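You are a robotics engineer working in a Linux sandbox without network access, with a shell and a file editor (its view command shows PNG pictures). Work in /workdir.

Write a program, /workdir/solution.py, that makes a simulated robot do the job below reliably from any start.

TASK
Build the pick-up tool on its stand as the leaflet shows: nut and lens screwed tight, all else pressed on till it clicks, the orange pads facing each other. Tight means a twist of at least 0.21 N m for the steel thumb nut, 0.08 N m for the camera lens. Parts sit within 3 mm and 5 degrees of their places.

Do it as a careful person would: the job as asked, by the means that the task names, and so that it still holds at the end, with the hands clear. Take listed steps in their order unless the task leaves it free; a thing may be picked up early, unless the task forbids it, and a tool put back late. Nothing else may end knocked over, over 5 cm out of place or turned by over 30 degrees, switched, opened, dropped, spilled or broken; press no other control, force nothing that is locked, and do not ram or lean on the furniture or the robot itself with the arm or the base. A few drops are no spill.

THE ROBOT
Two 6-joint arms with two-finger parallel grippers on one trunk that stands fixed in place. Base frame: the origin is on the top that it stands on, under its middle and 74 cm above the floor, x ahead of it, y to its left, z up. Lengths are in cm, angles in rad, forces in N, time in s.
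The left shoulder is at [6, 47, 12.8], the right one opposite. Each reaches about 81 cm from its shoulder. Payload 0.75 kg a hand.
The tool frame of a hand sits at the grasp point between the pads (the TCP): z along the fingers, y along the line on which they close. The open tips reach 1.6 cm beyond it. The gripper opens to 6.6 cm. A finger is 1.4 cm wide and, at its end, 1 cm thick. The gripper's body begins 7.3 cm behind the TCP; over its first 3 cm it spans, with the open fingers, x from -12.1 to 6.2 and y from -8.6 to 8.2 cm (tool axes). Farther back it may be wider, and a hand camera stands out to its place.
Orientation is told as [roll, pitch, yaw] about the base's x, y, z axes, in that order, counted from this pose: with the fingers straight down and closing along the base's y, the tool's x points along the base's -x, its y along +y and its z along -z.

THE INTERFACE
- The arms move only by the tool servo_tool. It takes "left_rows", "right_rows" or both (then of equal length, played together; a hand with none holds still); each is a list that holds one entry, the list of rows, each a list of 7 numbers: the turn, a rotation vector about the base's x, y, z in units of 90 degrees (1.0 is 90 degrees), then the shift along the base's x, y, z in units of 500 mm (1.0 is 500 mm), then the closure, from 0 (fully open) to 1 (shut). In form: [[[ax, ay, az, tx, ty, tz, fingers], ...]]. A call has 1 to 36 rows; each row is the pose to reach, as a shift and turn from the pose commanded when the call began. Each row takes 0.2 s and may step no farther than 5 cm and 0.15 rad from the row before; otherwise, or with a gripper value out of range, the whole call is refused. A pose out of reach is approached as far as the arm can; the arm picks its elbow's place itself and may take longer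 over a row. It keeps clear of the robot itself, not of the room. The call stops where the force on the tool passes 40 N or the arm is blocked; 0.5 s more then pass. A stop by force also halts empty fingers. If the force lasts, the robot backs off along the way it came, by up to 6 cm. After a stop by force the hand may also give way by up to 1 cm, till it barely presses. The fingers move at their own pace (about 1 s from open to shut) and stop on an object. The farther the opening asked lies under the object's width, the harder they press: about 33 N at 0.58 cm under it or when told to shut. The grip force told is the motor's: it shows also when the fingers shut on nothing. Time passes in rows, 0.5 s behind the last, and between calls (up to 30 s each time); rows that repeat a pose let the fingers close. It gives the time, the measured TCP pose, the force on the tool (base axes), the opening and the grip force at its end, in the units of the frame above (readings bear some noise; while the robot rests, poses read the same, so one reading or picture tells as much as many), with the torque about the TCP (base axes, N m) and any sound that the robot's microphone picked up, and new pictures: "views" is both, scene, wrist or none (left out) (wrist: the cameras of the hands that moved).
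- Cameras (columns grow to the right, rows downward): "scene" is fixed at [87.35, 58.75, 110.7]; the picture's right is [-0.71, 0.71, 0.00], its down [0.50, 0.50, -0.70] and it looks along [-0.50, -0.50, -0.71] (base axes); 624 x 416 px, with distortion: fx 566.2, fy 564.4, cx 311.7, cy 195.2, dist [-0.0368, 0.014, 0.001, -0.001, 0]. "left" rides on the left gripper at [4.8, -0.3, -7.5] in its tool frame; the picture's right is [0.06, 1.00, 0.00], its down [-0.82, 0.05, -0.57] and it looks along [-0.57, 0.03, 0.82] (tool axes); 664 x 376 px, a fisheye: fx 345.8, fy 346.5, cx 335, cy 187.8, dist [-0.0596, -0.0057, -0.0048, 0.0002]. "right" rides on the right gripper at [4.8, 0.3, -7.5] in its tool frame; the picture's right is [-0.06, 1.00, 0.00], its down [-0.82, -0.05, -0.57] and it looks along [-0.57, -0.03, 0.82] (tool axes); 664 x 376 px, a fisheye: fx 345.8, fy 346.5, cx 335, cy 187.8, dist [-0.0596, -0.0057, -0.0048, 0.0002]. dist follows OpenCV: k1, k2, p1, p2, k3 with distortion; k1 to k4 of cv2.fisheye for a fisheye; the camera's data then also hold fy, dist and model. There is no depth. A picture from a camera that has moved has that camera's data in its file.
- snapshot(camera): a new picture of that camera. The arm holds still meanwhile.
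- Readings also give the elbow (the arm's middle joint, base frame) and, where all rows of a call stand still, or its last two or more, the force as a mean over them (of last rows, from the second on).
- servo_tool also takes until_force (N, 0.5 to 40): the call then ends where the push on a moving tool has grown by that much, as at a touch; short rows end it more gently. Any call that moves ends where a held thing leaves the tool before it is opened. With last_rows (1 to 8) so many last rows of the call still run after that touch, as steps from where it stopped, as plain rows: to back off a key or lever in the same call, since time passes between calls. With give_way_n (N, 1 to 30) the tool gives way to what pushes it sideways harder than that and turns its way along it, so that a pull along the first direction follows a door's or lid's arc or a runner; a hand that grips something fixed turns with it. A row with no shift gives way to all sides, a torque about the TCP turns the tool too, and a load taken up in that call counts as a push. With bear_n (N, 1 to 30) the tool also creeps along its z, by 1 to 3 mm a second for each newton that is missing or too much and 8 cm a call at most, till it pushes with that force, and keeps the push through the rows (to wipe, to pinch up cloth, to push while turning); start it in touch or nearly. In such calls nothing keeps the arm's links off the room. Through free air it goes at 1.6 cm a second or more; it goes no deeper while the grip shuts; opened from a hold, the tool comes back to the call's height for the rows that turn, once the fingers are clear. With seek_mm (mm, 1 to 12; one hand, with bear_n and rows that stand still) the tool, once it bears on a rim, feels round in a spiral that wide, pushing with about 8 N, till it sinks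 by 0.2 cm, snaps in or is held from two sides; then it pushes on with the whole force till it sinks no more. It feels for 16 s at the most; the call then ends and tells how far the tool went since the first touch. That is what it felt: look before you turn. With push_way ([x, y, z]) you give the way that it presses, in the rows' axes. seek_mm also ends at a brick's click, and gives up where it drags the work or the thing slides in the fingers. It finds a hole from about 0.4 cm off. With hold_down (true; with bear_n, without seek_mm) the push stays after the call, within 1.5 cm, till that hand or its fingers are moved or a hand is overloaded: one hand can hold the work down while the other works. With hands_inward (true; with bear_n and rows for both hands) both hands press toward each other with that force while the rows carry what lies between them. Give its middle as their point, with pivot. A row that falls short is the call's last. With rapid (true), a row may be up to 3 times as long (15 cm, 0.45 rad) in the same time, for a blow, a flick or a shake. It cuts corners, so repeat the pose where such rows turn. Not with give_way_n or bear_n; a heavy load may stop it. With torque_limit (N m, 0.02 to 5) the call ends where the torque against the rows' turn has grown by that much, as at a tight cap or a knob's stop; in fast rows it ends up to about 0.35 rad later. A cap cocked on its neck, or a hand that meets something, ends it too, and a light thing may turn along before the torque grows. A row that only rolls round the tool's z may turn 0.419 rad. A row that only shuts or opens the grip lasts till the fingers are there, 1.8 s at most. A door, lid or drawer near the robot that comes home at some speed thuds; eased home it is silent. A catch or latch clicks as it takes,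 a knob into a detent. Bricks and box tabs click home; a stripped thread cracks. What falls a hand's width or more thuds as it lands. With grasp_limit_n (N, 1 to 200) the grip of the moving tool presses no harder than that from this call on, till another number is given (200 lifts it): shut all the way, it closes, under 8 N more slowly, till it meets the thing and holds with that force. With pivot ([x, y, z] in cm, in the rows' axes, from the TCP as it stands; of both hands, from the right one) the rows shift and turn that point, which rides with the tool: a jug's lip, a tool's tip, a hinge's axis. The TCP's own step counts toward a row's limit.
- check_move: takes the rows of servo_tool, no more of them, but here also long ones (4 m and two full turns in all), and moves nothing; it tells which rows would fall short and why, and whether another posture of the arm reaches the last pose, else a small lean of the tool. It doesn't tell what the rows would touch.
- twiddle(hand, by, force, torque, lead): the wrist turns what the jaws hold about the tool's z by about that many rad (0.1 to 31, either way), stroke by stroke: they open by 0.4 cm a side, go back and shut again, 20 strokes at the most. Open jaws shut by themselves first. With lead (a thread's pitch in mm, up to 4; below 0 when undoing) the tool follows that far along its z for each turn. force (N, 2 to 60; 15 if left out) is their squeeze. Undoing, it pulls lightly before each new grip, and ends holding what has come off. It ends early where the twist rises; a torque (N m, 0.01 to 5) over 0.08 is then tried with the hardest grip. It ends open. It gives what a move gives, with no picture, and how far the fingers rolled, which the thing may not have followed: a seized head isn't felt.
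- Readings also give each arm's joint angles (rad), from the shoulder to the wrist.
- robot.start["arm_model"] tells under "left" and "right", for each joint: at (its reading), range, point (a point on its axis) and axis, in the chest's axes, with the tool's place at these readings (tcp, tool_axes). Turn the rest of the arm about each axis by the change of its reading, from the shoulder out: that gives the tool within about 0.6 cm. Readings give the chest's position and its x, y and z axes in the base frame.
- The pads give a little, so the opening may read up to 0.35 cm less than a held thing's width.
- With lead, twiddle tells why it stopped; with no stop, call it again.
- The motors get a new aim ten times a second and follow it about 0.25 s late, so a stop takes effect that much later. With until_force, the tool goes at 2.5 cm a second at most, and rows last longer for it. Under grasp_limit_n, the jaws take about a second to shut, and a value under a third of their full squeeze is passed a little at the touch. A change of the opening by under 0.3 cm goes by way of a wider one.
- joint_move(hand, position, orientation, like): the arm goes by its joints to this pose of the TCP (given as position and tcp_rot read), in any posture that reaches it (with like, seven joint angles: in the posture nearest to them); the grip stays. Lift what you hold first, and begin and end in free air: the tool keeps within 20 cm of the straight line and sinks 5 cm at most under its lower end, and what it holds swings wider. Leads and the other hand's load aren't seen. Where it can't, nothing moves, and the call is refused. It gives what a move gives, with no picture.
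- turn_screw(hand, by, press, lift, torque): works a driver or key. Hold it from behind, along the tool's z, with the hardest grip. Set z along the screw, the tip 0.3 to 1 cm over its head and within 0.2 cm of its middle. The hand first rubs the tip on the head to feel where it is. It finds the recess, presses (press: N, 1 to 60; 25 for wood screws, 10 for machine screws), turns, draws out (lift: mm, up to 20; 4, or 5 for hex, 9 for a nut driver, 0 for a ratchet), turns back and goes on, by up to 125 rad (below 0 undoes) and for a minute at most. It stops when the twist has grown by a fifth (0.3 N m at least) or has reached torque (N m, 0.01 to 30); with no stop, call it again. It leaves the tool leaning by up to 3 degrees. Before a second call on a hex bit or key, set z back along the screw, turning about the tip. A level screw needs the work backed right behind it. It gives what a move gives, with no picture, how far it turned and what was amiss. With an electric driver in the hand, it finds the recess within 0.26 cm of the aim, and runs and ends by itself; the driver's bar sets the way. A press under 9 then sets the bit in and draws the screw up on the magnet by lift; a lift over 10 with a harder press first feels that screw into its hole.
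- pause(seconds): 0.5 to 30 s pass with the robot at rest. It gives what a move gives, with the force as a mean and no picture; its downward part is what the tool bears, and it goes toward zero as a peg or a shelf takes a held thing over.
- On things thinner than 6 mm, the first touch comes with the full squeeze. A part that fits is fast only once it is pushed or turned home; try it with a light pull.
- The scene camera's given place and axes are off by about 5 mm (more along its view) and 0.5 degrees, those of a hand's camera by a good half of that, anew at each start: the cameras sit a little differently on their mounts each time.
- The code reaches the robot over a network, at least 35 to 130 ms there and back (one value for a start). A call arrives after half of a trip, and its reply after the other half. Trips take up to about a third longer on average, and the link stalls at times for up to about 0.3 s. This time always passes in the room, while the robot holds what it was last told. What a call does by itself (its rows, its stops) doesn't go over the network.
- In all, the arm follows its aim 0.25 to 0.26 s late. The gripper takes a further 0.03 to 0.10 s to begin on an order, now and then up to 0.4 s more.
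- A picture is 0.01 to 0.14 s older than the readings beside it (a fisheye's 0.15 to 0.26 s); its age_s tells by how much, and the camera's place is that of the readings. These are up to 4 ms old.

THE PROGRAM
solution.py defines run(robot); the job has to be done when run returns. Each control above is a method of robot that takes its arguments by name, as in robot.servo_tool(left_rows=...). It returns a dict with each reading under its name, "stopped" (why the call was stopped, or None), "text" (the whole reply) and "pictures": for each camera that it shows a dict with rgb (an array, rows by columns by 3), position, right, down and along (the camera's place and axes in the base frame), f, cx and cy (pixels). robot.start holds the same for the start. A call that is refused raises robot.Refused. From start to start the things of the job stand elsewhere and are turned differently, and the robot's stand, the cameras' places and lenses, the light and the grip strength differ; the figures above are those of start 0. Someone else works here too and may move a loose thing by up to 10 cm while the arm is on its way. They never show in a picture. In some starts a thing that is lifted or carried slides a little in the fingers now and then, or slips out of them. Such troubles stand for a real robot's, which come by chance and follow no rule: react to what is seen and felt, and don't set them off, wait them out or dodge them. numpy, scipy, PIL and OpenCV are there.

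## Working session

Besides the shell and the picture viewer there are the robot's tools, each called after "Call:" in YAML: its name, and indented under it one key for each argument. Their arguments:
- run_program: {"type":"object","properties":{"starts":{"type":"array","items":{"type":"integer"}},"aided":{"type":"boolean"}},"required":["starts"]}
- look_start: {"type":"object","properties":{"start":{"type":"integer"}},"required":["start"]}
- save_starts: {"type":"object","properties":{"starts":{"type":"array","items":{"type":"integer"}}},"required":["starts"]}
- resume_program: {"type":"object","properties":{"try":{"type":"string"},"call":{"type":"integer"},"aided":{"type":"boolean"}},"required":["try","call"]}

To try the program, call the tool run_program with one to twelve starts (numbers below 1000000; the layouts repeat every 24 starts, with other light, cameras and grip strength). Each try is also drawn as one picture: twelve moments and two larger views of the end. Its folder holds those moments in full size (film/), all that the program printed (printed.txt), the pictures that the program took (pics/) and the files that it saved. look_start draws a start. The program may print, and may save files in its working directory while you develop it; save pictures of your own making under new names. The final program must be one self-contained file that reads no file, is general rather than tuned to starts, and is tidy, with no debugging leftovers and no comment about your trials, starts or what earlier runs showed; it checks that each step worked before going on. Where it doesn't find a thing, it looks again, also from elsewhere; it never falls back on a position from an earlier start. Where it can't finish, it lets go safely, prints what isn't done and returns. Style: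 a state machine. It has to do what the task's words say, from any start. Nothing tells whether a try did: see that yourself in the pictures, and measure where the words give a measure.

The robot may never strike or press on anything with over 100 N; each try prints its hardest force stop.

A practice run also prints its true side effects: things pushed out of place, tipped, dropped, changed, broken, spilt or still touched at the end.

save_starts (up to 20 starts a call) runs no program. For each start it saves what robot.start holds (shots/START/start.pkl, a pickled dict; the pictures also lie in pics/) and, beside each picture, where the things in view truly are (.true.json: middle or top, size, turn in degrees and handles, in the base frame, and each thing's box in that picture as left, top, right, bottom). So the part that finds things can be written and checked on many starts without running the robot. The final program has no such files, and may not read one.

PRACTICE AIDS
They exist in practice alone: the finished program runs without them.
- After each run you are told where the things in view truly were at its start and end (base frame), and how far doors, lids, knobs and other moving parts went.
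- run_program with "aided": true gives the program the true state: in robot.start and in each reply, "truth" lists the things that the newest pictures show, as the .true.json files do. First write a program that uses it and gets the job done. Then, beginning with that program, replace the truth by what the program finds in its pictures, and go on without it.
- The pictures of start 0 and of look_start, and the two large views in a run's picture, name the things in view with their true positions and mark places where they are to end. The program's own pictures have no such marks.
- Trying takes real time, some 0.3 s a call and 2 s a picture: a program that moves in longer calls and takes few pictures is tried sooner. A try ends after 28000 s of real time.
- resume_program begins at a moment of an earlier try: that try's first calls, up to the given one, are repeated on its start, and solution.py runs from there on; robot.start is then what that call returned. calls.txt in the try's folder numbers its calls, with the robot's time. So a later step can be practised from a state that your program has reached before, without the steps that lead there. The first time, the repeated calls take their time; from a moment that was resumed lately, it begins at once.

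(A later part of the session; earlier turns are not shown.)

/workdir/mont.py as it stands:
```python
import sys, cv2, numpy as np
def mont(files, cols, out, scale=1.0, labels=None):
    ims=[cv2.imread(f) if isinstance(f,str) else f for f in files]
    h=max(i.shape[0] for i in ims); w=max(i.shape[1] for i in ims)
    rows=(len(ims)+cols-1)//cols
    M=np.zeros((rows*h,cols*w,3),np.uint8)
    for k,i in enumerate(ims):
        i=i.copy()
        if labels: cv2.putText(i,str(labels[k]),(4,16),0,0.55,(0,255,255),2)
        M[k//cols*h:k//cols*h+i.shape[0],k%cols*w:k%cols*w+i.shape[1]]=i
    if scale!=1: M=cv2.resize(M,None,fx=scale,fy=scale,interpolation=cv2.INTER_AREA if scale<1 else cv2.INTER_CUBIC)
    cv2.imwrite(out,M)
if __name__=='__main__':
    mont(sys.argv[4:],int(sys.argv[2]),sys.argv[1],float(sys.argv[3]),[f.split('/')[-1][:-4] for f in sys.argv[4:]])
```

```bash
cd /workdir && cat src/c_view.py src/d_kin.py src/e_belief.py
```

```text
# ----------------------------------------------------------------------------------------
# Pictures, and fitting a model's edges to them
# ----------------------------------------------------------------------------------------


class Lens:
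    """The fisheye model of a hand's camera."""

    def __init__(self, picture):
        self.focal = np.array([picture["f"], picture["fy"]], float)
        self.centre = np.array([picture["cx"], picture["cy"]], float)
        self.dist = np.array(picture["dist"], float)
        self.height, self.width = picture["rgb"].shape[:2]
        self.angles = np.linspace(0, 1.25, 600)
        self.radii = self._radius(self.angles)
        self.grid = np.dstack(np.meshgrid(np.arange(self.width), np.arange(self.height))).astype(float)
        self.grid_rays = self.rays(self.grid)

    def _radius(self, angle):
        s = angle * angle
        k = self.dist
        return angle * (1 + s * (k[0] + s * (k[1] + s * (k[2] + s * k[3]))))

    def project(self, points):
        r = np.hypot(points[..., 0], points[..., 1]) + 1e-12
        scale = self._radius(np.minimum(np.arctan2(r, points[..., 2]), 1.4)) / r
        return points[..., :2] * scale[..., None] * self.focal + self.centre

    def rays(self, pixels):
        d = (np.asarray(pixels, float) - self.centre) / self.focal
        r = np.hypot(d[..., 0], d[..., 1]) + 1e-12
        angle = np.interp(r, self.radii, self.angles)
        return np.concatenate([d * (np.sin(angle) / r)[..., None], np.cos(angle)[..., None]], -1)


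def sample(image, pixels, how=cv2.INTER_LINEAR):
    """The image's values at an array of pixel positions; zero outside it."""
    rows = np.asarray(pixels, np.float32).reshape(-1, 2)
    padded = np.zeros((-(-max(len(rows), 1) // 256) * 256, 2), np.float32)
    padded[:len(rows)] = rows
    values = cv2.remap(image, padded.reshape(-1, 256, 2), None, how)
    return values.reshape(len(padded), -1)[:len(rows)].reshape(np.shape(pixels)[:-1] + image.shape[2:])


class View:
    """One picture of a hand's camera, with its colours scaled so that the bench has a set colour."""

    FINGER = [[(0.55, -0.03, 1.65), (-0.6, -0.03, 1.65), (0.55, 0.15, 1.65), (-0.9, -0.03, -6.5),
               (0.9, 3.3, -3.8), (0.9, 3.3, -7.0), (1.3, 0.0, -7.0)],
              [(1.3, 0.7, -3.6), (2.0, 0.7, -3.9), (2.9, 0.7, -5.2), (1.3, 3.2, -3.6), (2.0, 2.6, -3.9),
               (2.9, 2.3, -5.2), (2.9, 0.1, -7.4), (2.9, 4.0, -7.4), (0.9, 0.0, -6.0)]]

    def __init__(self, picture, lens, mount, opening):
        self.lens = lens
        self.clear = self._clear_part(mount, opening)
        rgb = picture["rgb"].astype(np.float32)
        some = rgb[::4, ::4][self.clear[::4, ::4] > 0]
        bluish = some[(some[:, 2] > 1.12 * some[:, 0] + 4) & (some[:, 1] > some[:, 0]) & (some[:, 1] > 70)]
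        bench = np.median(bluish if len(bluish) > 200 else some, axis=0)
        self.image = rgb * (TABLE_COLOUR / bench).astype(np.float32)
        smooth = cv2.GaussianBlur(self.image, (0, 0), 0.6)
        self.slope_x = cv2.Scharr(smooth, cv2.CV_32F, 1, 0, scale=1 / 32)
        self.slope_y = cv2.Scharr(smooth, cv2.CV_32F, 0, 1, scale=1 / 32)

    def _clear_part(self, mount, opening):
        """The part of the picture that neither the fingers nor the lens's rim hide."""
        lens = self.lens
        clear = (lens.grid_rays[..., 2] > np.cos(1.03)).astype(np.uint8)
        share = np.linspace(0, 1, 8)[:, None, None, None]
        for side in (-1, 1):
            for corners in self.FINGER:
                corners = apply(inverse(mount), (np.array(corners) + (0, opening / 2, 0)) * (1, side, 1))
                pixels = lens.project(corners[:, None] * share + corners * (1 - share)).reshape(-1, 2)
                cv2.fillConvexPoly(clear, cv2.convexHull(pixels.round().astype(np.int32)), 0)
        return cv2.erode(clear, np.ones((7, 7), np.uint8), borderValue=0)


class Outline:
    """The edge points of a shape that a view can see, with the colour step expected across each."""

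    def __init__(self, view, shape, seen_at, hiders=(), on_table=False):
        lens = view.lens
        back = inverse(seen_at)
        eye = back[:3, 3]
        points, along = shape.edges(eye)
        local = apply(seen_at, points)
        pixels = lens.project(local)
        keep = sample(view.clear, pixels, cv2.INTER_NEAREST) > 0
        points, along, local, pixels = points[keep], along[keep], local[keep], pixels[keep]
        distance = np.linalg.norm(local, axis=1)
        keep = shape.cast(eye, unit(points - eye))[0] > distance - 0.08
        stretch = lens.project(local + 0.01 * along @ seen_at[:3, :3].T) - pixels
        normals = unit(stretch)[:, ::-1] * (1, -1)
        sides, depths = [], []
        for side in (-1, 1):
            reach, piece, face = shape.cast(eye, lens.rays(pixels + side * 1.2 * normals) @ seen_at[:3, :3])
            sides.append(np.where(np.isfinite(reach), shape.material[piece] * 3 + face, -1))
            depths.append(np.minimum(reach, 1e3))
            for other, other_at in hiders:
                rays = lens.rays(pixels + side * 3 * normals) @ other_at[:3, :3]
                keep &= other.cast(inverse(other_at)[:3, 3], rays)[0] > distance
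        keep &= (sides[0] != sides[1]) | (np.abs(depths[0] - depths[1]) > 1)
        colours = [np.where((s < 0)[:, None], TABLE_COLOUR, FACE_COLOURS[s // 3, 1 * (s % 3 == 2)]) for s in sides]
        known = (sides[0] // 3 != sides[1] // 3) & (on_table | (np.minimum(*sides) >= 0))
        contrast = (colours[1] - colours[0]) * known[:, None]
        self.contrast = (unit(contrast) * (np.linalg.norm(contrast, axis=1, keepdims=True) > 60))[keep]
        self.weight = np.minimum(np.linalg.norm(stretch, axis=1) * 100 * shape.step / 4, 1)[keep]
        self.points, self.pixels, self.normals = points[keep], pixels[keep], normals[keep]

    def strength(self, view, shifts):
        """How strong a matching edge the picture has at each point, for each shift of the points."""
        at = self.pixels[:, None] + shifts
        slope = (sample(view.slope_x, at) * self.normals[:, :1, None]
                 + sample(view.slope_y, at) * self.normals[:, 1:, None])
        size = np.linalg.norm(slope, axis=2)
        agree = np.einsum("nsc,nc->ns", slope, self.contrast) / (size + 1e-6)
        agree = np.where(self.contrast.any(1)[:, None], np.clip(0.6 + agree, 0.1, 1), 1)
        return size * agree * (sample(view.clear, at, cv2.INTER_NEAREST) > 0)


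def pixel_jacobian(lens, seen_at, points):
    """How the points' pixels move with a twist of the shape."""
    local = apply(seen_at, points)
    pixels = lens.project(local)
    by_shift = np.stack([(lens.project(local + 1e-4 * seen_at[:3, k]) - pixels) / 1e-4 for k in range(3)], 2)
    return np.concatenate([np.cross(points[:, None], by_shift), by_shift], 2)


class Fit:
    """A shape's pose in a camera's frame, refined on the picture's edges from a guess with a covariance."""

    NOISE = 1.2

    def __init__(self, view, shape, guess, doubt, search=0, hiders=(), on_table=False, start=None):
        self.view, self.guess, self.prior = view, guess, np.linalg.inv(doubt)
        self.seen_at = guess if start is None else start
        self.information, self.pull, self.support, self.count = np.zeros((6, 6)), np.zeros(6), 0.0, 0.0
        for stage, widths in enumerate([()] * bool(search) + [(4, 3, 2.5, 2), (2, 1.5, 1.2, 1), (1, 0.8, 0.7, 0.7)]):
            self.outline = Outline(view, shape, self.seen_at, hiders, on_table)
            if len(self.outline.points) < 8:
                self.support = 0.0
                return
            if widths:
                self._refine(widths)
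            else:
                self._search(search)
        self.doubt = np.linalg.inv(self.prior + self.information)

    def _search(self, reach):
        """Slides the whole outline over the picture and takes the best place."""
        outline = self.outline
        steps = np.arange(-reach, reach + 0.1, 1.5)
        shifts = np.dstack(np.meshgrid(steps, steps)).reshape(-1, 2)
        few = np.linspace(0, len(outline.points) - 1, min(160, len(outline.points))).astype(int)
        for name in ("points", "pixels", "normals", "contrast", "weight"):
            setattr(outline, name, getattr(outline, name)[few])
        strength = outline.strength(self.view, shifts)
        score = outline.weight @ (strength / (strength + 8))
        best = shifts[np.argmax(score * (1 - 0.15 * (shifts ** 2).sum(1) / reach ** 2))]
        jacobian = pixel_jacobian(self.view.lens, self.seen_at, outline.points).reshape(-1, 6) / np.sqrt(len(few))
        wanted = np.tile(best, len(few)) / np.sqrt(len(few))
        step = np.linalg.solve(jacobian.T @ jacobian + self.prior, jacobian.T @ wanted)
        self.seen_at = moved(self.seen_at, step)

    def _refine(self, widths):
        outline, lens = self.outline, self.view.lens
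        offsets = np.arange(-2.5 * widths[0] - 1, 2.5 * widths[0] + 1.1, 0.5)
        profile = outline.strength(self.view, outline.normals[:, None] * offsets[:, None])
        before, here, after = profile[:, :-2], profile[:, 1:-1], profile[:, 2:]
        peak = (here > before) & (here >= after) & (here > 1.5)
        place = offsets[1:-1] + 0.25 * (before - after) / np.minimum(before - 2 * here + after, -1e-6) * peak
        worth = peak * here ** 2 / (here ** 2 + 6.0 ** 2)
        for width in widths:
            jacobian = np.einsum("nk,nkj->nj", outline.normals, pixel_jacobian(lens, self.seen_at, outline.points))
            now = ((lens.project(apply(self.seen_at, outline.points)) - outline.pixels) * outline.normals).sum(1)
            miss = place - now[:, None]
            belief = worth * np.exp(-0.5 * (miss / width) ** 2)
            total = belief.sum(1) + 1e-9
            weight = outline.weight * total / (total + 0.25)
            residual = (belief * miss).sum(1) / total
            scaled = jacobian.T * weight / max(self.NOISE, width) ** 2
            self.information = scaled @ jacobian
            step = np.linalg.solve(self.information + self.prior,
                                   scaled @ residual + self.prior @ twist_between(self.seen_at, self.guess))
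            self.pull = scaled @ residual - self.information @ step
            self.seen_at = moved(self.seen_at, step)
        self.count = outline.weight.sum()
        self.support = outline.weight @ belief.max(1) / self.count
        self.residual, self.weight = residual, weight
# ----------------------------------------------------------------------------------------
# The arm's kinematics (six joints; the left arm's turning joints are mirrored to the right's sense)
# ----------------------------------------------------------------------------------------

UPPER_ARM = np.array([5.95, 0.0, 30.0])
FOREARM = 30.0
HAND = 19.98


def chain(shoulder, q):
    """The tool's pose, and a point on and the direction of each joint's axis."""
    waist = turn(Z * q[0])
    upper = waist @ turn(Y * q[1])
    fore = upper @ turn(Y * q[2])
    rolled = fore @ turn(Z * q[3])
    tool = rolled @ turn(Y * q[4]) @ turn(Z * q[5])
    elbow = shoulder + upper @ UPPER_ARM
    wrist = elbow + fore[:, 2] * FOREARM
    points = np.array([shoulder, shoulder, elbow, wrist, wrist, wrist])
    axes = np.array([Z, waist[:, 1], waist[:, 1], fore[:, 2], rolled[:, 1], tool[:, 2]])
    return pose(wrist + tool[:, 2] * HAND, tool), points, axes


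def joints_for(shoulder, tool):
    wrist = tool[:3, 3] - tool[:3, 2] * HAND - shoulder
    upper, slant = np.linalg.norm(UPPER_ARM), np.arctan2(UPPER_ARM[0], UPPER_ARM[2])
    bend = np.arccos(np.clip((wrist @ wrist - upper ** 2 - FOREARM ** 2) / (2 * upper * FOREARM), -1, 1))
    lift = (np.arctan2(np.hypot(*wrist[:2]), wrist[2]) - slant
            - np.arctan2(FOREARM * np.sin(bend), upper + FOREARM * np.cos(bend)))
    waist = np.arctan2(wrist[1], wrist[0])
    rest = (turn(Z * waist) @ turn(Y * (lift + bend + slant))).T @ tool[:3, :3]
    return np.array([waist, lift, bend + slant, np.arctan2(rest[1, 2], rest[0, 2]),
                     np.arccos(np.clip(rest[2, 2], -1, 1)), np.arctan2(rest[2, 1], -rest[2, 0])])
# ----------------------------------------------------------------------------------------
# What is believed about the arms' errors and the things' poses: one Kalman filter
# ----------------------------------------------------------------------------------------


class Belief:
    def __init__(self):
        self.cov = np.zeros((0, 0))
        self.slots = {}

    def reset(self, owner, cov):
        """Forgets all about an owner's errors but this covariance."""
        if owner not in self.slots:
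            self.slots[owner] = np.arange(len(cov)) + len(self.cov)
            self.cov = np.pad(self.cov, (0, len(cov)))
        self.evolve(owner, np.zeros(len(cov)), cov)

    def evolve(self, owner, kept, noise):
        slot = self.slots[owner]
        self.cov[slot] *= kept[:, None]
        self.cov[:, slot] *= kept
        self.cov[np.ix_(slot, slot)] += noise

    def derive(self, owner, jacobians, noise):
        """Makes an owner's errors those that follow from others', plus some of its own."""
        slot, jacobian = self._stack(jacobians)
        own = self.slots[owner]
        cross = jacobian @ self.cov[slot]
        inner = cross[:, slot] @ jacobian.T + noise
        self.cov[own], self.cov[:, own] = cross, cross.T
        self.cov[np.ix_(own, own)] = inner

    def doubt(self, jacobians):
        slot, jacobian = self._stack(jacobians)
        return jacobian @ self.cov[np.ix_(slot, slot)] @ jacobian.T

    def learn(self, jacobians, information, pull):
        """Takes in a measurement, given as its information matrix and its pull on the prediction."""
        slot, jacobian = self._stack(jacobians)
        cross = self.cov[:, slot] @ jacobian.T
        gain = cross @ np.linalg.inv(np.eye(len(pull)) + information @ jacobian @ cross[slot])
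        self.cov -= gain @ information @ cross.T
        self.cov = (self.cov + self.cov.T) / 2
        change = gain @ pull
        for owner, slot in self.slots.items():
            owner.correct(change[slot])

    def _stack(self, jacobians):
        return np.concatenate([self.slots[owner] for owner in jacobians]), np.hstack(list(jacobians.values()))


class Thing:
    """A part or a fixture. Its pose is in the base frame, or in the tool frame of the arm that holds it."""

    def __init__(self, kind, at):
        self.kind, self.at, self.shape = kind, at, SHAPES[kind]
        self.holder = None

    def correct(self, twist):
        self.at = moved(self.at, twist)

    def footprint(self):
        """An upright shape that encloses the thing, and its pose."""
        if self.at[2, 2] > 0.95:
            return self.shape, self.at
        axis = self.at[:2, 2] if self.at[2, 2] > -0.9 else self.at[:2, 0]
        level = flat(*self.at[:2, 3], 0, np.arctan2(axis[1], axis[0]))
        corners = apply(inverse(level) @ self.at, self.shape.corners)
        low, high = corners.min(0), corners.max(0)
        return Shape(box("black", *(high - low)[:2], 0, high[2], *(high + low)[:2] / 2), 9), level
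```

```bash
cd /workdir && cat src/f_arm.py src/g_measure.py src/h_plan.py
```

```text
# ----------------------------------------------------------------------------------------
# An arm: readings, its camera, and motion in spite of soft joints
# ----------------------------------------------------------------------------------------

FULL_OPENING = 6.6


class Arm:
    DEAD_BAND = np.array([5, 10, 4.5, 3, 2.5, 5]) * 1e-3
    OFFSETS = np.array([1.5, 1.5, 1.5, 1.5, 1.5, 4.0]) * DEG
    WOBBLE = np.array([0.06, 0.08, 0.08, 0.15, 0.15, 0.2]) * DEG

    def __init__(self, robot, side, belief):
        self.robot, self.side, self.belief = robot, side, belief
        self.sign = 1 if side == "left" else -1
        self.shoulder = np.array([6.0, 47.0 * self.sign, 12.8])
        self.lens = Lens(robot.start["pictures"][side])
        axes = np.array([[0.06 * self.sign, 0.998, 0], [-0.817, 0.049 * self.sign, -0.575],
                         [-0.574, 0.034 * self.sign, 0.818]]).T
        self.mount = pose((4.75, -0.29 * self.sign, -7.55), Rotation.from_matrix(axes).as_matrix())
        self.offsets, self.wobble, self.lead = np.zeros((3, 6))
        self.closure, self.q = 0.0, None
        belief.reset(self, block_diag(np.diag(self.OFFSETS ** 2), np.diag(self.WOBBLE ** 2), spread(0.3, 0.25)))
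        self.take(robot.start)

    def correct(self, change):
        self.offsets = self.offsets + change[:6]
        self.wobble = self.wobble + change[6:12]
        self.mount = moved(self.mount, change[12:])

    def take(self, reply):
        """Notes the readings; the farther the joints have moved, the less is known of their wobble."""
        side = self.side
        rotation = Rotation.from_euler("xyz", reply[side + "_tcp_rot"]).as_matrix() @ DOWN
        q = joints_for(self.shoulder, pose(reply[side + "_position"], rotation))
        if self.q is not None:
            way = np.abs(q - self.q)
            kept = np.exp(-way / 0.15 - way.max() / 0.6)
            self.wobble = self.wobble * kept
            noise = np.r_[np.ones(6) * way.max() * (0.015 * DEG) ** 2, (1 - kept ** 2) * self.WOBBLE ** 2, np.zeros(6)]
            self.belief.evolve(self, np.r_[np.ones(6), kept, np.ones(6)], np.diag(noise))
        self.q, self.reply = q, reply
        self.opening = reply[side + "_gripper_width"]
        self.force = np.array(reply[side + "_wrist_force"])
        return reply

    @property
    def tool(self):
        return chain(self.shoulder, self.q + self.offsets + self.wobble)[0]

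    def joints(self, tool):
        """The readings at which the tool truly has this pose."""
        return joints_for(self.shoulder, tool) - self.offsets - self.wobble

    def joint_twists(self, frame):
        """How the tool moves with each joint, as twists in the axes of a frame."""
        _, points, axes = chain(self.shoulder, self.q + self.offsets + self.wobble)
        return adjoint(inverse(frame)) @ np.c_[axes, np.cross(points, axes)].T

    def sight(self, thing):
        """The thing's pose as the camera should see it, and how that depends on what the belief holds."""
        if thing.holder is self:
            seen_at, by_joints = inverse(self.mount) @ thing.at, np.zeros((6, 6))
        else:
            seen_at, by_joints = inverse(self.tool @ self.mount) @ thing.at, self.joint_twists(thing.at)
        return seen_at, {thing: np.eye(6), self: -np.hstack([by_joints, by_joints, adjoint(inverse(seen_at))])}

    def look(self):
        picture = self.robot.snapshot(camera=self.side)["pictures"][self.side]
        return View(picture, self.lens, self.mount, self.opening)

    def rows(self, path):
        start = chain(self.shoulder, self.q + self.lead)[0]
        poses = [chain(self.shoulder, q)[0] for q in path]
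        return {self.side + "_rows": [[[*map(float, turn_vector(p[:3, :3] @ start[:3, :3].T) / (np.pi / 2)),
                                        *map(float, (p[:3, 3] - start[:3, 3]) / 50), self.closure] for p in poses]]}

    def play(self, path, **options):
        """Commands the joints along a path; true if it was run to its end."""
        reply = self.take(self.robot.servo_tool(**self.rows(path), views="none", **options))
        return not reply["stopped"] and "out of reach" not in reply["text"]

    def follow(self, path, holds=1, **options):
        """Moves the joints along a path, with the command ahead by their dead band; true if it got there."""
        start, lead, commands = self.q, self.lead, []
        for before, q in zip([start] + path, path):
            lead = np.clip(lead + 3 * (q - before), -self.DEAD_BAND, self.DEAD_BAND)
            commands.append(q + lead)
        commands += commands[-1:] * holds
        done = self.play(commands, **options)
        self.lead = lead
        return done

    def line(self, goal, step, start=None):
        """Joint readings along a straight line to a pose."""
        start = self.tool if start is None else start
        shift, turning = goal[:3, 3] - start[:3, 3], turn_vector(goal[:3, :3] @ start[:3, :3].T)
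        n = int(max(np.linalg.norm(shift) / step, np.linalg.norm(turning) / 0.11)) + 1
        return [self.joints(pose(start[:3, 3] + shift * k / n, turn(turning * k / n) @ start[:3, :3]))
                for k in range(1, n + 1)]

    def glide(self, goal, step=3.0, **options):
        return self.follow(self.line(goal, step), **options)

    def sweep(self, stops):
        """Joint readings through several poses, straight in joint space and within the rows' limits."""
        path, q = [], self.q
        for stop in stops:
            end = self.joints(stop)
            tools = [chain(self.shoulder, between)[0] for between in np.linspace(q, end, 9)]
            steps = np.array([twist_between(a, b) for a, b in zip(tools, tools[1:])])
            n = int(8 * max(np.linalg.norm(steps[:, :3], axis=1).max() / 0.115,
                            np.linalg.norm(steps[:, 3:], axis=1).max() / 3.8)) + 1
            path += list(np.linspace(q, end, n + 1)[1:])
            q = end
        return path

    def run(self, path, holds=2):
        """Follows a path of any length, call by call."""
        while path:
            part, path = path[:24], path[24:]
            if not self.follow(part, holds=0 if path else holds):
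                return False
        return True

    def nudge(self, goal, rows=3, holds=1, **options):
        """A short, slow move by the difference between a pose and the present one."""
        step = self.joints(goal) - self.q
        lead = np.clip(self.lead + np.sign(step) * np.minimum(2 * np.abs(step), 0.8 * self.DEAD_BAND),
                       -self.DEAD_BAND, self.DEAD_BAND)
        path = list(np.linspace(self.q + self.lead, self.q + step + lead, rows + 1)[1:])
        done = self.play(path + path[-1:] * holds, **options)
        self.lead = lead
        return done

    def hold(self, rows, **options):
        return self.play([self.q + self.lead] * rows, **options)

    def grip(self, opening, **options):
        self.closure = float(np.clip(1 - opening / FULL_OPENING, 0, 1))
        return self.hold(2, **options)
def downward(x, y, z, yaw, lean=0.0):
    """A tool pose with the camera looking along the yaw; a positive lean swings the fingers back toward it."""
    return pose((x, y, z), turn(Z * yaw) @ turn(Y * lean) @ DOWN)


def model_doubt(shape, seen_at):
    """What a fit may be off by however many edge points agree."""
    middle = pose((shape.low + shape.high) / 2)
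    ray = inverse(seen_at @ middle)[:3, 3]
    distance, ray = np.linalg.norm(ray), unit(ray)
    pixel = distance / 346
    share = (0.3 * pixel + 0.008) / (shape.high - shape.low).max()
    shifts = np.eye(3) * (0.25 * pixel + 0.005) ** 2 + np.outer(ray, ray) * (distance * share) ** 2
    return adjoint(middle) @ block_diag(np.eye(3) * (1.5 * share) ** 2, shifts) @ adjoint(middle).T


def in_view(view, shape, seen_at):
    """The share of a shape's bounding box that the picture shows."""
    grid = np.stack(np.meshgrid(*np.linspace(shape.low, shape.high, 4).T), -1).reshape(-1, 3)
    return sample(view.clear, view.lens.project(apply(seen_at, grid)), cv2.INTER_NEAREST).mean()


def try_fit(arm, view, thing, others=(), extra_doubt=0):
    guess, jacobians = arm.sight(thing)
    doubt = arm.belief.doubt(jacobians) + model_doubt(thing.shape, guess) + extra_doubt
    by_twist = pixel_jacobian(arm.lens, guess, np.array([(thing.shape.low + thing.shape.high) / 2]))[0]
    reach = 3 * np.sqrt(np.linalg.eigvalsh(by_twist @ doubt @ by_twist.T)[-1])
    hiders = [(other.shape, arm.sight(other)[0]) for other in others if other is not thing]
    return Fit(view, thing.shape, guess, doubt, min(reach, 45) * (reach > 4), hiders,
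               thing.holder is None and thing.at[2, 3] < 0.5)


def take_in(arm, thing, fit):
    guess, jacobians = arm.sight(thing)
    soften = np.linalg.inv(np.eye(6) + fit.information @ model_doubt(thing.shape, guess))
    pull = fit.information @ twist_between(guess, fit.seen_at) + fit.pull
    arm.belief.learn(jacobians, soften @ fit.information, soften @ pull)


FINGER_EDGES = np.array([[(0.91, 0, 1.5), (-0.09, 0, 1.5)], [(-0.09, 0, 1.5), (-0.86, 0, -3.0)],
                         [(1.75, 1.08, -2.0), (0.91, 0.06, 1.5)]])


def sight_fingers(arm, view):
    """Finds how the camera sits on the hand from the outline of the open fingers; true if it matched."""
    ends = np.vstack([FINGER_EDGES + (0, arm.opening / 2, 0), (FINGER_EDGES + (0, arm.opening / 2, 0))[:, ::-1] * (1, -1, 1)])
    share = np.linspace(0.12, 0.88, 14)[:, None, None]
    points = (ends[:, 0] + share * (ends[:, 1] - ends[:, 0])).reshape(-1, 3)
    along = np.tile(ends[:, 1] - ends[:, 0], (len(share), 1))
    dark = cv2.GaussianBlur(np.minimum(view.image.mean(2), 105), (0, 0), 0.6)
    seen_at = guess = inverse(arm.mount)
    jacobians = {arm: np.hstack([np.zeros((6, 12)), -adjoint(arm.mount)])}
    prior = np.linalg.inv(4 * arm.belief.doubt(jacobians))
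    for reach in (24, 16, 10, 6, 4, 2, 2):
        pixels = arm.lens.project(apply(seen_at, points))
        normals = unit(arm.lens.project(apply(seen_at, points + 0.01 * along)) - pixels)[:, ::-1] * (1, -1)
        offsets = np.arange(-reach, reach + 0.1, 0.25)
        at = pixels[:, None] + normals[:, None] * offsets[:, None]
        step = sample(dark, at - 0.7 * normals[:, None]) - sample(dark, at + 0.7 * normals[:, None])
        miss, sharp = offsets[step.argmax(1)], step.max(1) > 7
        jacobian = np.einsum("nk,nkj->nj", normals, pixel_jacobian(arm.lens, seen_at, points))
        scaled = jacobian.T * sharp / (1 + (miss / (0.4 * reach)) ** 2)
        information = scaled @ jacobian
        seen_at = moved(seen_at, np.linalg.solve(information + prior, scaled @ miss + prior @ twist_between(seen_at, guess)))
    if np.mean(sharp & (np.abs(miss) < 0.8)) < 0.8:
        return False
    information = np.linalg.solve(np.eye(6) + information @ spread(0.6, 0.04), information)
    arm.belief.learn(jacobians, information, information @ twist_between(guess, seen_at))
    return True


GOOD_FIT = 0.45


def looseness(thing):
    """How far a thing may have slid in the jaws, or been nudged where it stands."""
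    if thing.holder is None:
        return spread([0.3, 0.3, 4], [0.3, 0.3, 0.03])
    carry = adjoint(inverse(thing.at))
    return carry @ spread([1, 7, 2], [0.35, 0.04, 0.35]) @ carry.T


def track(arm, view, thing, others, loose=None):
    """Refines the belief on a thing that should be in view; gives the share of its edges that were found."""
    fit = try_fit(arm, view, thing, others)
    if loose is not None:
        wide = try_fit(arm, view, thing, others, loose)
        if wide.support > max(fit.support + 0.04, GOOD_FIT):
            arm.belief.evolve(thing, np.ones(6), loose)
            fit = wide
    if fit.support > GOOD_FIT and fit.count > 8:
        take_in(arm, thing, fit)
    return fit.support
# ----------------------------------------------------------------------------------------
# Room for the hand, reach, and the choice of grips
# ----------------------------------------------------------------------------------------

TIP = 1.6
JOINT_LOW = np.array([-2.95, -1.75, 0.25, -2.9, 0.2, -2.9])
JOINT_HIGH = np.array([2.95, 1.18, 3.05, 2.9, 2.14, 2.9])


def jaw_points(opening):
    points = []
    for z in (TIP, 0.9, 0.0, -1.2, -2.4, -3.6, -4.8, -6.0):
        up = TIP - z
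        thickness = max(1.0, 0.3 + 0.33 * up) if z > -3.6 else 3.4
        xs = np.linspace(min(-0.7, -0.1 - 0.17 * up), 0.9 + (0.24 if z > -3.6 else 0.32) * up, 4)
        points += [(x, side * (opening / 2 + y), z) for x in xs for y in np.linspace(0, thickness, 3) for side in (-1, 1)]
    return np.array(points)


BODY_POINTS = np.array([(x, y, z) for z in (-7.3, -11.0) for x in np.linspace(-12.1, 6.2, 9)
                        for y in np.linspace(-8.6, 8.6, 9) if abs(y) < 3.5 or abs(x) < 4]
                       + [(x, y, z) for z in (-15, -20) for x in (-3.5, 3.5) for y in (-3.5, 3.5)])


def room(points, things):
    """The least distance between the points and the things."""
    least = 9.0
    middle = (points.min(0) + points.max(0))[:2] / 2
    radius = np.linalg.norm(points[:, :2] - middle, axis=1).max()
    for thing in things:
        shape, at = thing.footprint()
        if np.linalg.norm(at[:2, 3] - middle) < radius + shape.radius + 3:
            least = min(least, shape.distance(apply(inverse(at), points)).min())
    return least


def strain(arm, tool):
    """A cost for the joints' nearness to their ends; infinite beyond them."""
    q = arm.joints(tool)
    margin = np.minimum(q - JOINT_LOW, JOINT_HIGH - q)
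    if margin.min() < 0:
        return np.inf
    return np.maximum(0, 1 - margin / (0.3, 0.1, 0.6, 0.3, 0.15, 0.8)) ** 2 @ (1, 1, 3, 1, 1, 1)


def hand_cost(arm, tool, opening, things):
    """A cost for a pose of the hand among the things; infinite where it cannot be."""
    cost = strain(arm, tool)
    if cost == np.inf:
        return cost
    body = apply(tool, BODY_POINTS)
    jaw_room = room(apply(tool, jaw_points(opening)), things)
    body_room = min(room(body, things), body[:, 2].min())
    if jaw_room < 0.05 or body_room < 0.3:
        return np.inf
    return cost + 6 * max(0, 1 - jaw_room / 0.9) ** 2 + 4 * max(0, 1 - body_room / 3) ** 2


def within_reach(arm, tool):
    """The pose, drawn toward the shoulder if the arm would be stretched there."""
    wrist = tool[:3, 3] - tool[:3, 2] * HAND - arm.shoulder
    allowed = np.sqrt(max(59.2 ** 2 - wrist[2] ** 2, 1.0))
    return flat(*wrist[:2] * min(0, allowed / np.hypot(*wrist[:2]) - 1)) @ tool
```

```bash
cd /workdir && cat dev/wrap.py dev/x3.py dev/x3a.py dev/load.py
```

```text
import pickle, time, sys, traceback
np.set_printoptions(precision=2,suppress=True,linewidth=170)
class Logged:
    def __init__(s,robot,n=0):
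        s._r=robot; s.start=robot.start; s.n=n; s.f=open('calls.pkl','wb'); s.truth={}; s.last=robot.start; s._rec('start',{},robot.start); s.t0=time.time()
    def _rec(s,name,kw,r):
        pickle.dump((s.n,name,kw,r),s.f); s.f.flush()
        if r.get('truth') and r.get('pictures'): s.truth=r['truth']
    def __getattr__(s,name):
        def call(**kw):
            s.n+=1
            r=getattr(s._r,name)(**kw); s._rec(name,kw,r)
            if 'left_position' in r: s.last=r
            return r
        return call
def notes(r): return ' | '.join(l for l in r['text'].split('\n') if not l.startswith(('t:','left_','right_','chest','left joints allow','right joints allow')))
KIND={'adapter plate':'plate','steel thumb nut':'nut','red air coupling':'red coupling','blue air coupling':'blue coupling','black camera':'camera','camera lens':'lens','ring light':'ring light','white diffuser':'diffuser','gripper body':'gripper body','vacuum block':'vacuum block','gripper finger':'finger','suction cup':'cup','finger rest':'rest'}
def true_pose(t):
    return flat(t['centre'][0],t['centre'][1],t['foot_top_z'][0],t['yaw']*DEG)@flat(-0.15*(t['name']=='gripper finger'),0)
def truth_list(tr):
    if isinstance(tr,dict): tr=tr.get('things') or [t for v in tr.values() if isinstance(v,list) for t in v]
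    return [t for t in tr if t['name'] in KIND]
def register():
    import types
    m=types.ModuleType('<run_path>'); m.__dict__.update(globals()); sys.modules['<run_path>']=m
def load_state(run,n):
    import glob
    register(); return pickle.load(open(glob.glob(f'/workdir/runs/{run}*/state{n}.pkl')[0],'rb'))
import json,glob
# kind: tip height, width, place (x,y,z), entry depth
SPEC={'plate':(1.0,3.8),'nut':(.6,2.75),'blue coupling':(.9,1.39),'red coupling':(.9,1.39),'vacuum block':(.9,1.8),'gripper body':(1.8,2.6),'camera':(2.2,4),'lens':(.8,3.87),'cup':(.5,1.82),'finger':(2.2,1.38),'ring light':(.25,5.78),'diffuser':(.25,5.77)}
class Dev:
    def __init__(s,robot,state=None):
        s.robot=robot
        if state:
            s.__dict__.update(state)
            for t in s.T: t.shape=SHAPES[t.kind]
            for a in s.arms.values(): a.robot=robot; a.take(robot.start)
            s.robot=robot; return
        s.B=Belief(); s.arms={h:Arm(robot,h,s.B) for h in('left','right')}; s.T=[]; s.done=[]
        for a in s.arms.values(): print('fingers',sight_fingers(a,View(robot.start['pictures'][a.side],a.lens,a.mount,a.opening)))
        th={}
        for c in ['scene','left','right']:
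            for t in json.load(open(f'/workdir/shots/2/pics/000_{c}.true.json'))['things']: th[(t['name'],tuple(t['centre']))]=t
        s.T=[Thing(KIND[t['name']],true_pose(t)) for t in th.values() if t['name'] in KIND]+[Thing('stand',flat(12.45,-6.05,0,-np.pi/2))]
        for t in s.T: s.B.reset(t,spread([.01,.01,2],[1,1,.003]))
        s.T.sort(key=lambda t:-(t.shape.high-t.shape.low).max())
    def dump(s):
        register()
        for a in s.arms.values(): a.robot=None
        pickle.dump({k:v for k,v in s.__dict__.items() if k!='robot'},open(f'state{s.robot.n}.pkl','wb')); print('== saved at call',s.robot.n,'time',round(time.time()-s.robot.t0))
        for a in s.arms.values(): a.robot=s.robot
    def get(s,kind,k=0): return [t for t in s.T if t.kind==kind][k]
    def see(s,a,far=45,show=None):
        v=a.look(); o=[]
        for th in sorted(s.T,key=lambda t:t.holder is None):
            if th.holder not in(None,a): continue
            g=a.sight(th)[0]
            if in_view(v,th.shape,g)<(0.05 if th.holder or th.kind=='plate' else 0.3) or np.linalg.norm(g[:3,3])>far: continue
            near=[t for t in s.T if t.holder is a or (t.holder is None and th.holder is None and np.linalg.norm((t.at-th.at)[:2,3])<12)]
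            was=th.at; sp=track(a,v,th,near,looseness(th) if th.holder else None); o.append(f'{th.kind[:4]}:{sp:.2f}')
            if th.holder and np.linalg.norm((th.at-was)[:3,3])>.1: o.append(f'SLID {(th.at-was)[:3,3]*10} {twist_between(was,th.at)[:3]/DEG}')
        print('  see',s.robot.n,' '.join(o))
        if show and s.robot.truth: print('  truth',[(t['name'],t['centre'],t['yaw'],t['tilt'],t['foot_top_z']) for t in truth_list(s.robot.truth) if KIND[t['name']] in show])
    def park(s,a): s.travel(a,downward(28,a.sign*40,22,0))
    def travel(s,a,goal,h=18):
        up=a.tool; stops=[]
        if up[2,3]<h-1: up[2,3]=h; stops.append(within_reach(a,up))
        over=goal.copy(); over[2,3]=max(h,goal[2,3]); stops.append(within_reach(a,over))
        if goal[2,3]<h: stops.append(within_reach(a,goal))
        if not a.run(a.sweep(stops)): print('TRAVEL SHORT',notes(a.reply))
    def survey(s):
        s.park(s.arms['right'])
        for a in s.arms.values():
            for x,y,z,yaw,lean in [(14,22,22,-80,0),(33,20,22,-165,0),(24,11,18,-125,10)]:
                s.travel(a,downward(x,a.sign*y,z,a.sign*yaw*DEG,lean*DEG)); s.see(a)
            s.park(a)
    def pick(s,a,th,yaw,lean=0):
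        tip,w=SPEC[th.kind]
        def goal(dz=0): return downward(*th.at[:2,3],th.at[2,3]+tip+1.5+dz,yaw(th) if callable(yaw) else yaw,lean)
        a.closure=0; s.travel(a,goal(th.shape.high[2]-tip+4)); s.see(a,30)
        a.closure=max(0,1-(w+1.6)/6.6); a.glide(goal(th.shape.high[2]-tip+.6),1.0,holds=2); s.see(a,20)
        a.glide(goal(),.3)
        print('  grasp error',twist_between(goal(),a.tool)[3:]*10,'force',a.force)
        a.grip(0); a.hold(2); print('  width',a.opening,a.reply[a.side+'_grasp_force'],notes(a.reply))
        th.at=inverse(a.tool)@th.at; th.at[1,3]=0; th.holder=a
        s.B.reset(th,adjoint(inverse(th.at))@spread([.7,1.5,1],[.12,.05,.12])@adjoint(inverse(th.at)).T)
        up=a.tool; up[2,3]+=4; a.glide(up,1.0,holds=2); was=th.at; s.see(a,11,[th.kind]); print('  in hand',twist_between(was,th.at)*[57,57,57,10,10,10],'w',a.opening)
    def where(s,a,th,target):
        d=inverse(target)@a.tool@th.at; return np.r_[d[:3,3]*10,np.degrees([np.arctan2(d[0,2],d[2,2]),np.arctan2(d[1,2],d[2,2]),yaw_of(d)])]
    def align(s,a,th,base,place,entry,tool_yaw,period=None,off=(0,0)):
        def target():
            t=base.at@place
            cur=yaw_of(downward(0,0,0,tool_yaw)@th.at)
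            d=wrap(cur-yaw_of(t)); 
            return t@flat(0,0,0,d if period is None else round(d/period)*period)
        def goal(dz): return flat(*off,dz)@target()@inverse(th.at)
        s.travel(a,goal(entry+3),19); s.see(a,25)
        a.glide(goal(entry+1.2),.6,holds=2); s.see(a,20); print('  at',s.where(a,th,target()))
        a.glide(goal(entry+.35),.12); print('  at',s.where(a,th,target()),'F',a.force)
        s.see(a,20,[th.kind,base.kind]); print('  at',s.where(a,th,target()))
        return target
    def report(s,tag,a,th,target):
        print(f'  {tag} #{s.robot.n} t={a.reply["t"]}',s.where(a,th,target()),'F',a.force,'T',a.reply[a.side+'_torque'],'w',a.opening,notes(a.reply))
    def release(s,a,th,target):
        th.at=a.tool@th.at; th.holder=None; s.B.reset(th,spread(1,.15))
        a.grip(a.opening+1.2); up=a.tool; up[2,3]+=5; a.glide(up,1.0,holds=2); s.see(a,20,[th.kind])
        d=inverse(target())@th.at; print('  seated at',d[:3,3]*10,turn_vector(d[:3,:3])/DEG)
def run(robot):
    robot=Logged(robot,63); s=Dev(robot,load_state('014',63))
    a=s.arms['left']; th=s.get('plate'); nut=s.get('nut')
    tg=s.align(a,nut,th,flat(0,0,2.4),1.26,0*DEG); s.dump()
    for i in range(2): a.hold(5,bear_n=4); s.report('bear4',a,nut,tg)
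    s.see(a,20,['nut']); s.report('seen',a,nut,tg); s.dump(); print(a.q)
    for by in (1,3,6,12):
        a.take(robot.twiddle(hand='left',by=by,force=15,torque=.26,lead=1.0)); s.report('twiddle',a,nut,tg); print(a.q)
        v=a.look(); print([t for t in truth_list(robot.truth) if 'nut' in t['name']])
import sys,glob,pickle,json,time
sys.path.insert(0,'/workdir'); sys.path.insert(0,'/workdir/dev')
from mont import mont
ORDER=[l.strip() for l in open('/workdir/src/ORDER') if l.strip()]
for _f in ORDER: exec(compile(open('/workdir/src/'+_f).read(),'/workdir/src/'+_f,'exec'))
np.set_printoptions(precision=2,suppress=True,linewidth=170)
def read_pose(r,h): return pose(r[h+'_position'],Rotation.from_euler('xyz',r[h+'_tcp_rot']).as_matrix()@DOWN)
def cam_pose(p):
    u,_,v=np.linalg.svd(np.array([p['right'],p['down'],p['along']],float).T); return pose(p['position'],u@v)
def nominal_mount(h):
    s=1 if h=='right' else -1
    u,_,v=np.linalg.svd(np.array([[-.06*s,.998,0],[-.817,-.049*s,-.575],[-.574,-.034*s,.818]]).T); return pose((4.75,.29*s,-7.55),u@v)
_L={}
def mkview(r,h):
    p=r['pictures'][h]; k=(p['f'],p['cx'])
    if k not in _L: _L[k]=Lens(p)
    v=View(p,_L[k],nominal_mount(h),r[h+'_gripper_width']); v.read=read_pose(r,h); v.cam=v.read@nominal_mount(h); v.h=h; v.r=r; v.rgb=p['rgb']; return v
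def old_views(runs=('005_start2','006_start2')):
    out={}
    for run in runs:
        for i,e in enumerate(pickle.load(open(f'/workdir/runs/{run}/log.pkl','rb'))):
            for h in ['left','right']:
                if h in e['r'].get('pictures',{}): out[f'{run[:3]}.{i}{h[0]}']=mkview(e['r'],h)
    return out
def draw(v,items,size=None,zoom=2,centre=None,on_table=False):
    """items: (shape, seen_at[, colour]); size: crop around first item"""
    pts=[(Outline(v,it[0],it[1]).pixels,it[2] if len(it)>2 else (0,0,255)) for it in items]
    im=np.ascontiguousarray(v.rgb[...,::-1]); o=np.zeros(2); wh=np.array([664,376])*zoom
    if size:
        P=pts[0][0] if len(pts[0][0]) else np.array([[330.,180]]); c=(P.min(0)+P.max(0))/2; wh=np.array(size if np.ndim(size) else (size,size)); zoom=min(wh/(P.max(0)-P.min(0)+24)); o=c-wh/2/zoom
    im=cv2.warpAffine(im,np.array([[1/zoom,0,o[0]],[0,1/zoom,o[1]]]),tuple(int(k) for k in wh),flags=cv2.INTER_CUBIC|cv2.WARP_INVERSE_MAP)
    for P,c in pts:
        for u in (P-o)*zoom: cv2.circle(im,(int(u[0]*16),int(u[1]*16)),16,c,-1,cv2.LINE_AA,4)
    return np.ascontiguousarray(im[::-1,::-1])
def rectify(v,seen_at,z,xr,yr,res=0.02):
    xs,ys=np.meshgrid(np.arange(xr[0],xr[1],res),np.arange(yr[1],yr[0],-res))
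    uv=v.lens.project(apply(seen_at,np.dstack([xs,ys,0*xs+z]))).astype(np.float32)
    im=cv2.remap(np.ascontiguousarray(v.rgb[...,::-1]),uv,None,cv2.INTER_CUBIC)
    for x in range(int(xr[0]),int(xr[1])+1):
        for y in range(int(yr[0]),int(yr[1])+1):
            cv2.drawMarker(im,(int(round((x-xr[0])/res)),int(round((yr[1]-y)/res))),(0,0,255) if x%5==0 and y%5==0 else (0,200,0),cv2.MARKER_CROSS,7)
    return im
SH={'left':np.array([6,47,12.8]),'right':np.array([6,-47,12.8])}
def calls(run):
    f=open(glob.glob(f'/workdir/runs/{run}*/calls.pkl')[0],'rb'); out=[]
    while True:
        try: out.append(pickle.load(f))
        except Exception: return out
def notes(r): return ' | '.join(l for l in r['text'].split('\n') if not l.startswith(('t:','left_','right_','chest','left joints allow','right joints allow')))
exec(open('/workdir/dev/wrap.py').read())
np.set_printoptions(precision=2,suppress=True,linewidth=170)
class Fake:
    def __init__(s,start): s.start=start
def truth_of(start):
    th={}
    for c in ['scene','left','right']:
        for t in json.load(open(f'/workdir/shots/{start%24}/pics/000_{c}.true.json'))['things']: th[(t['name'],tuple(t['centre']))]=t
    return [t for t in th.values() if t['name'] in KIND]
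def replay(run):
    """yields (n, arm, view) for each snapshot, keeping the arms' readings up to date"""
    C=calls(run); B=Belief(); arms={h:Arm(Fake(C[0][3]),h,B) for h in SH}
    def gen():
        for n,name,kw,r in C[1:]:
            if 'left_position' in r:
                for a in arms.values(): a.take(r)
            if name=='snapshot' and kw['camera'] in arms:
                a=arms[kw['camera']]; p=r['pictures'][a.side]; v=View(p,a.lens,a.mount,a.opening); v.rgb=p['rgb']; v.h=a.side; yield n,a,v
    return B,arms,gen()
```

View /workdir/start0/pics/000_scene.png

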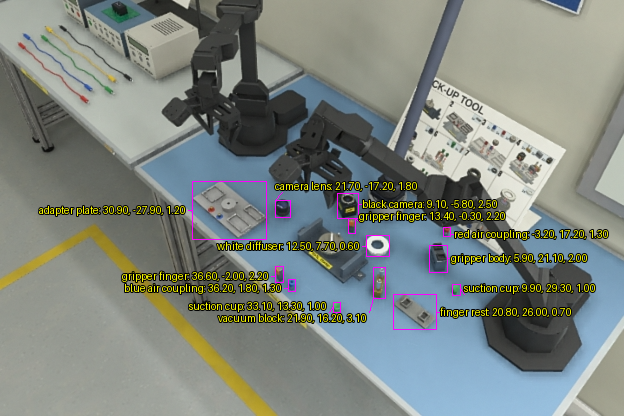

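```bash
cd /workdir && cat runs/016_start2/printed.txt; cat runs/016_start2/calls.txt | tail -20; ls runs/016_start2 runs/016_start2/pics runs/004_start1/pics; cat shots/2/pics/000_scene.true.json | head -c 2500; cat mont.py
```

```text
TRAVEL SHORT left hand out of reach, approached as far as the arm can: row 15 (row 15: the arm is stretched; short by 0.7 cm and 0.052 rad)
  see 65 nut:0.78 SLID [ 2.08 -0.    1.57] [-0.48 -0.8  -0.  ] plat:0.72
  see 67 nut:0.64 stan:0.00 plat:0.60
  at [-3.43 -3.37 12.88  1.54  0.93  0.18]
  at [ 0.7  -0.66 15.86 -0.15  0.17  0.18] F [  1.7 -15.1  -1.4]
  see 69 nut:0.72 stan:0.00 plat:0.60
  truth [('adapter plate', [12.6, -6.0, 5.5], -88.0, 0, [4.3, 6.7]), ('steel thumb nut', [12.5, -6.0, 9.3], -137.0, 0, [8.3, 10.2])]
  at [ 0.82 -0.79 15.97 -0.15  0.27  0.18]
== saved at call 69 time 16
  bear4 #70 t=115.9 [ 1.8   0.77 11.52 -0.71 -0.56  0.15] F [  1.6 -16.4   5.6] T [0.24, -0.03, 0.12] w 2.62 
  bear4 #71 t=117.4 [ 2.02  1.18 11.54 -0.99 -0.85  0.14] F [  1.  -12.3   7.2] T [0.26, -0.05, 0.1] w 2.62 
  see 72 nut:0.67 stan:0.00 plat:0.59
  truth [('steel thumb nut', [12.5, -6.2, 8.9], -137.0, 1, [7.9, 9.9])]
  seen #72 t=117.4 [ 1.86  1.13 11.64 -0.97 -0.78  0.14] F [  1.  -12.3   7.2] T [0.26, -0.05, 0.1] w 2.62 
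== saved at call 72 time 23
[-1.43  0.67  0.99 -0.01  1.49 -1.35]
  twiddle #73 t=123.6 [ -1.69   0.28   9.18  -0.41  -0.32 -57.02] F [ 0.1 -6.9  2.2] T [0.11, 0.0, 0.07] w 4.15 fingers rolled: 0.995 | strokes: 1
[-1.43  0.67  1.   -0.01  1.48 -0.35]
[{'name': 'steel thumb nut', 'centre': [12.7, -6.0, 8.3], 'size': [2.8, 2.8, 1.9], 'yaw': 166.0, 'tilt': 0, 'foot_top_z': [7.3, 9.2]}]
  twiddle #75 t=140.0 [ -0.95  -0.19   9.21   0.26  -1.21 108.4 ] F [-2.2 12.6 -2.5] T [-0.11, 0.04, 0.13] w 4.22 fingers rolled: 2.985 | strokes: 3
[-1.43  0.66  1.02 -0.01  1.48  3.05]
[{'name': 'steel thumb nut', 'centre': [12.7, -6.0, 8.2], 'size': [2.8, 2.8, 1.9], 'yaw': -3.0, 'tilt': 0, 'foot_top_z': [7.3, 9.2]}]
  twiddle #77 t=165.2 [ -0.91   0.41   9.47   0.99  -1.65 107.57] F [ 1.5 -6.3  2. ] T [0.06, 0.25, 0.01] w 2.69 fingers rolled: 0.052 | strokes: 3 | stopped: the arm has no room for the strokes
[-1.44  0.66  1.02  0.    1.49  3.05]
[{'name': 'steel thumb nut', 'centre': [12.7, -6.0, 8.2], 'size': [2.8, 2.8, 1.9], 'yaw': -3.0, 'tilt': 0, 'foot_top_z': [7.3, 9.2]}]
  twiddle #79 t=189.3 [ -1.36  -0.29   9.39   1.83  -1.76 107.19] F [0.2 5.5 0.8] T [-0.16, 0.13, 0.05] w 2.71 fingers rolled: 0.052 | strokes: 3 | stopped: the arm has no room for the strokes
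[-1.44  0.66  1.01  0.02  1.5   3.05]
[{'name': 'steel thumb nut', 'centre': [12.7, -6.0, 8.2], 'size': [2.8, 2.8, 1.9], 'yaw': -3.0, 'tilt': 0, 'foot_top_z': [7.3, 9.2]}]
61 101.2 s servo_tool
62 103.2 s servo_tool
63 103.0 s snapshot
64 106.5 s servo_tool
65 106.6 s snapshot
66 111.8 s servo_tool
67 111.8 s snapshot
68 113.9 s servo_tool
69 113.9 s snapshot
70 115.9 s servo_tool
71 117.4 s servo_tool
72 117.5 s snapshot
73 123.6 s twiddle
74 123.7 s snapshot
75 140.0 s twiddle
76 140.0 s snapshot
77 165.2 s twiddle
78 165.3 s snapshot
79 189.3 s twiddle
80 189.3 s snapshot
runs/004_start1/pics:
000_left.json
000_left.png
000_right.json
000_right.png
000_scene.json
000_scene.png
001_right.json
001_right.png
001_scene.json
001_scene.png
002_right.json
002_right.png
003_right.json
003_right.png
004_right.json
004_right.png
006_right.json
006_right.png
007_right.json
007_right.png
008_right.json
008_right.png
009_right.json
009_right.png
010_right.json
010_right.png
012_right.json
012_right.png
012_scene.json
012_scene.png

runs/016_start2:
calls.pkl
calls.txt
film
film.png
pics
printed.txt
solution.py
state69.pkl
state72.pkl

runs/016_start2/pics:
082_left.json
082_left.png
084_left.json
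084_left.png
087_left.json
087_left.png
089_left.json
089_left.png
092_left.json
092_left.png
095_left.json
095_left.png
098_left.json
098_left.png
101_left.json
101_left.png
104_left.json
104_left.png
{"time_s": 0.0, "things": [{"name": "adapter plate", "centre": [4.2, 18.1, 1.2], "size": [19.0, 9.6, 2.4], "yaw": -98.0, "tilt": 0, "foot_top_z": [0.0, 2.4], "box": [204, 260, 331, 356]}, {"name": "steel thumb nut", "centre": [34.8, -1.5, 1.0], "size": [2.8, 2.8, 1.9], "yaw": 118.0, "tilt": 0, "foot_top_z": [0.0, 1.9], "box": [258, 142, 271, 156]}, {"name": "red air coupling", "centre": [36.9, -11.4, 1.3], "size": [1.4, 1.4, 2.5], "yaw": 116.0, "tilt": 0, "foot_top_z": [0.0, 2.5], "box": [293, 118, 300, 131]}, {"name": "blue air coupling", "centre": [27.9, 16.1, 1.3], "size": [1.4, 1.4, 2.5], "yaw": 130.0, "tilt": 0, "foot_top_z": [0.0, 2.5], "box": [202, 202, 211, 216]}, {"name": "black camera", "centre": [41.3, 19.1, 2.5], "size": [4.0, 4.0, 5.0], "yaw": -55.0, "tilt": 0, "foot_top_z": [0.0, 5.0], "box": [144, 155, 175, 187]}, {"name": "camera lens", "centre": [27.8, 5.3, 1.8], "size": [3.9, 3.9, 3.6], "yaw": -47.0, "tilt": 0, "foot_top_z": [0.0, 3.6], "box": [245, 170, 265, 193]}, {"name": "ring light", "centre": [16.6, 23.7, 0.8], "size": [5.8, 5.8, 1.6], "yaw": -102.0, "tilt": 0, "foot_top_z": [0.0, 1.6], "box": [185, 256, 219, 287]}, {"name": "white diffuser", "centre": [19.2, 13.9, 0.6], "size": [5.8, 5.7, 1.1], "yaw": -22.0, "tilt": 0, "foot_top_z": [0.0, 1.1], "box": [225, 220, 258, 249]}, {"name": "gripper body", "centre": [1.0, -15.8, 2.0], "size": [5.2, 2.6, 4.0], "yaw": 166.0, "tilt": 0, "foot_top_z": [0.0, 4.0], "box": [414, 200, 443, 235]}, {"name": "vacuum block", "centre": [24.9, -1.9, 3.1], "size": [5.0, 1.8, 6.1], "yaw": 93.0, "tilt": 0, "foot_top_z": [0.0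, 6.1], "box": [280, 155, 306, 188]}, {"name": "gripper finger", "centre": [25.2, -39.0, 2.2], "size": [1.3, 1.4, 4.4], "yaw": 92.0, "tilt": 0, "foot_top_z": [0.0, 4.4], "box": [422, 90, 432, 109]}, {"name": "suction cup", "centre": [9.3, -34.0, 1.0], "size": [1.8, 1.8, 1.9], "yaw": -90.0, "tilt": 0, "foot_top_z": [0.0, 1.9], "box": [458, 148, 467, 159]}, {"name": "gripper finger", "centre": [12.2, -22.7, 2.2], "size": [1.3, 1.4, 4.4], "yaw": -109.0, "tilt": 0, "foot_top_z": [0.0, 4.4], "box": [408, 154, 419, 170]}, {"name": "suction cup", "centre": [36.0, -40.1, 1.0], "size": [1.8, 1.8, 1.9], "yaw": 149.0, "tilt": 0, "foot_top_z": [0.0, 1.9], "box": [393, 73, 401, 83]}, {"name": "leaflet", "centre": [50.8, -7.9, 13.3], "size": [42.0, 19.3, 26.5], "yaw": -88.0, "tilt": 0, "foot_top_z": [0.0, 26.5], "box": [131, -29, 346, 167]}, {"name": "finger rest", "centre": [14.2, -31.0, 0.7], "sizeimport sys, cv2, numpy as np
def mont(files, cols, out, scale=1.0, labels=None):
    ims=[cv2.imread(f) if isinstance(f,str) else f for f in files]
    h=max(i.shape[0] for i in ims); w=max(i.shape[1] for i in ims)
    rows=(len(ims)+cols-1)//cols
    M=np.zeros((rows*h,cols*w,3),np.uint8)
    for k,i in enumerate(ims):
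        i=i.copy()
        if labels: cv2.putText(i,str(labels[k]),(4,16),0,0.55,(0,255,255),2)
        M[k//cols*h:k//cols*h+i.shape[0],k%cols*w:k%cols*w+i.shape[1]]=i
    if scale!=1: M=cv2.resize(M,None,fx=scale,fy=scale,interpolation=cv2.INTER_AREA if scale<1 else cv2.INTER_CUBIC)
    cv2.imwrite(out,M)
if __name__=='__main__':
    mont(sys.argv[4:],int(sys.argv[2]),sys.argv[1],float(sys.argv[3]),[f.split('/')[-1][:-4] for f in sys.argv[4:]])
```

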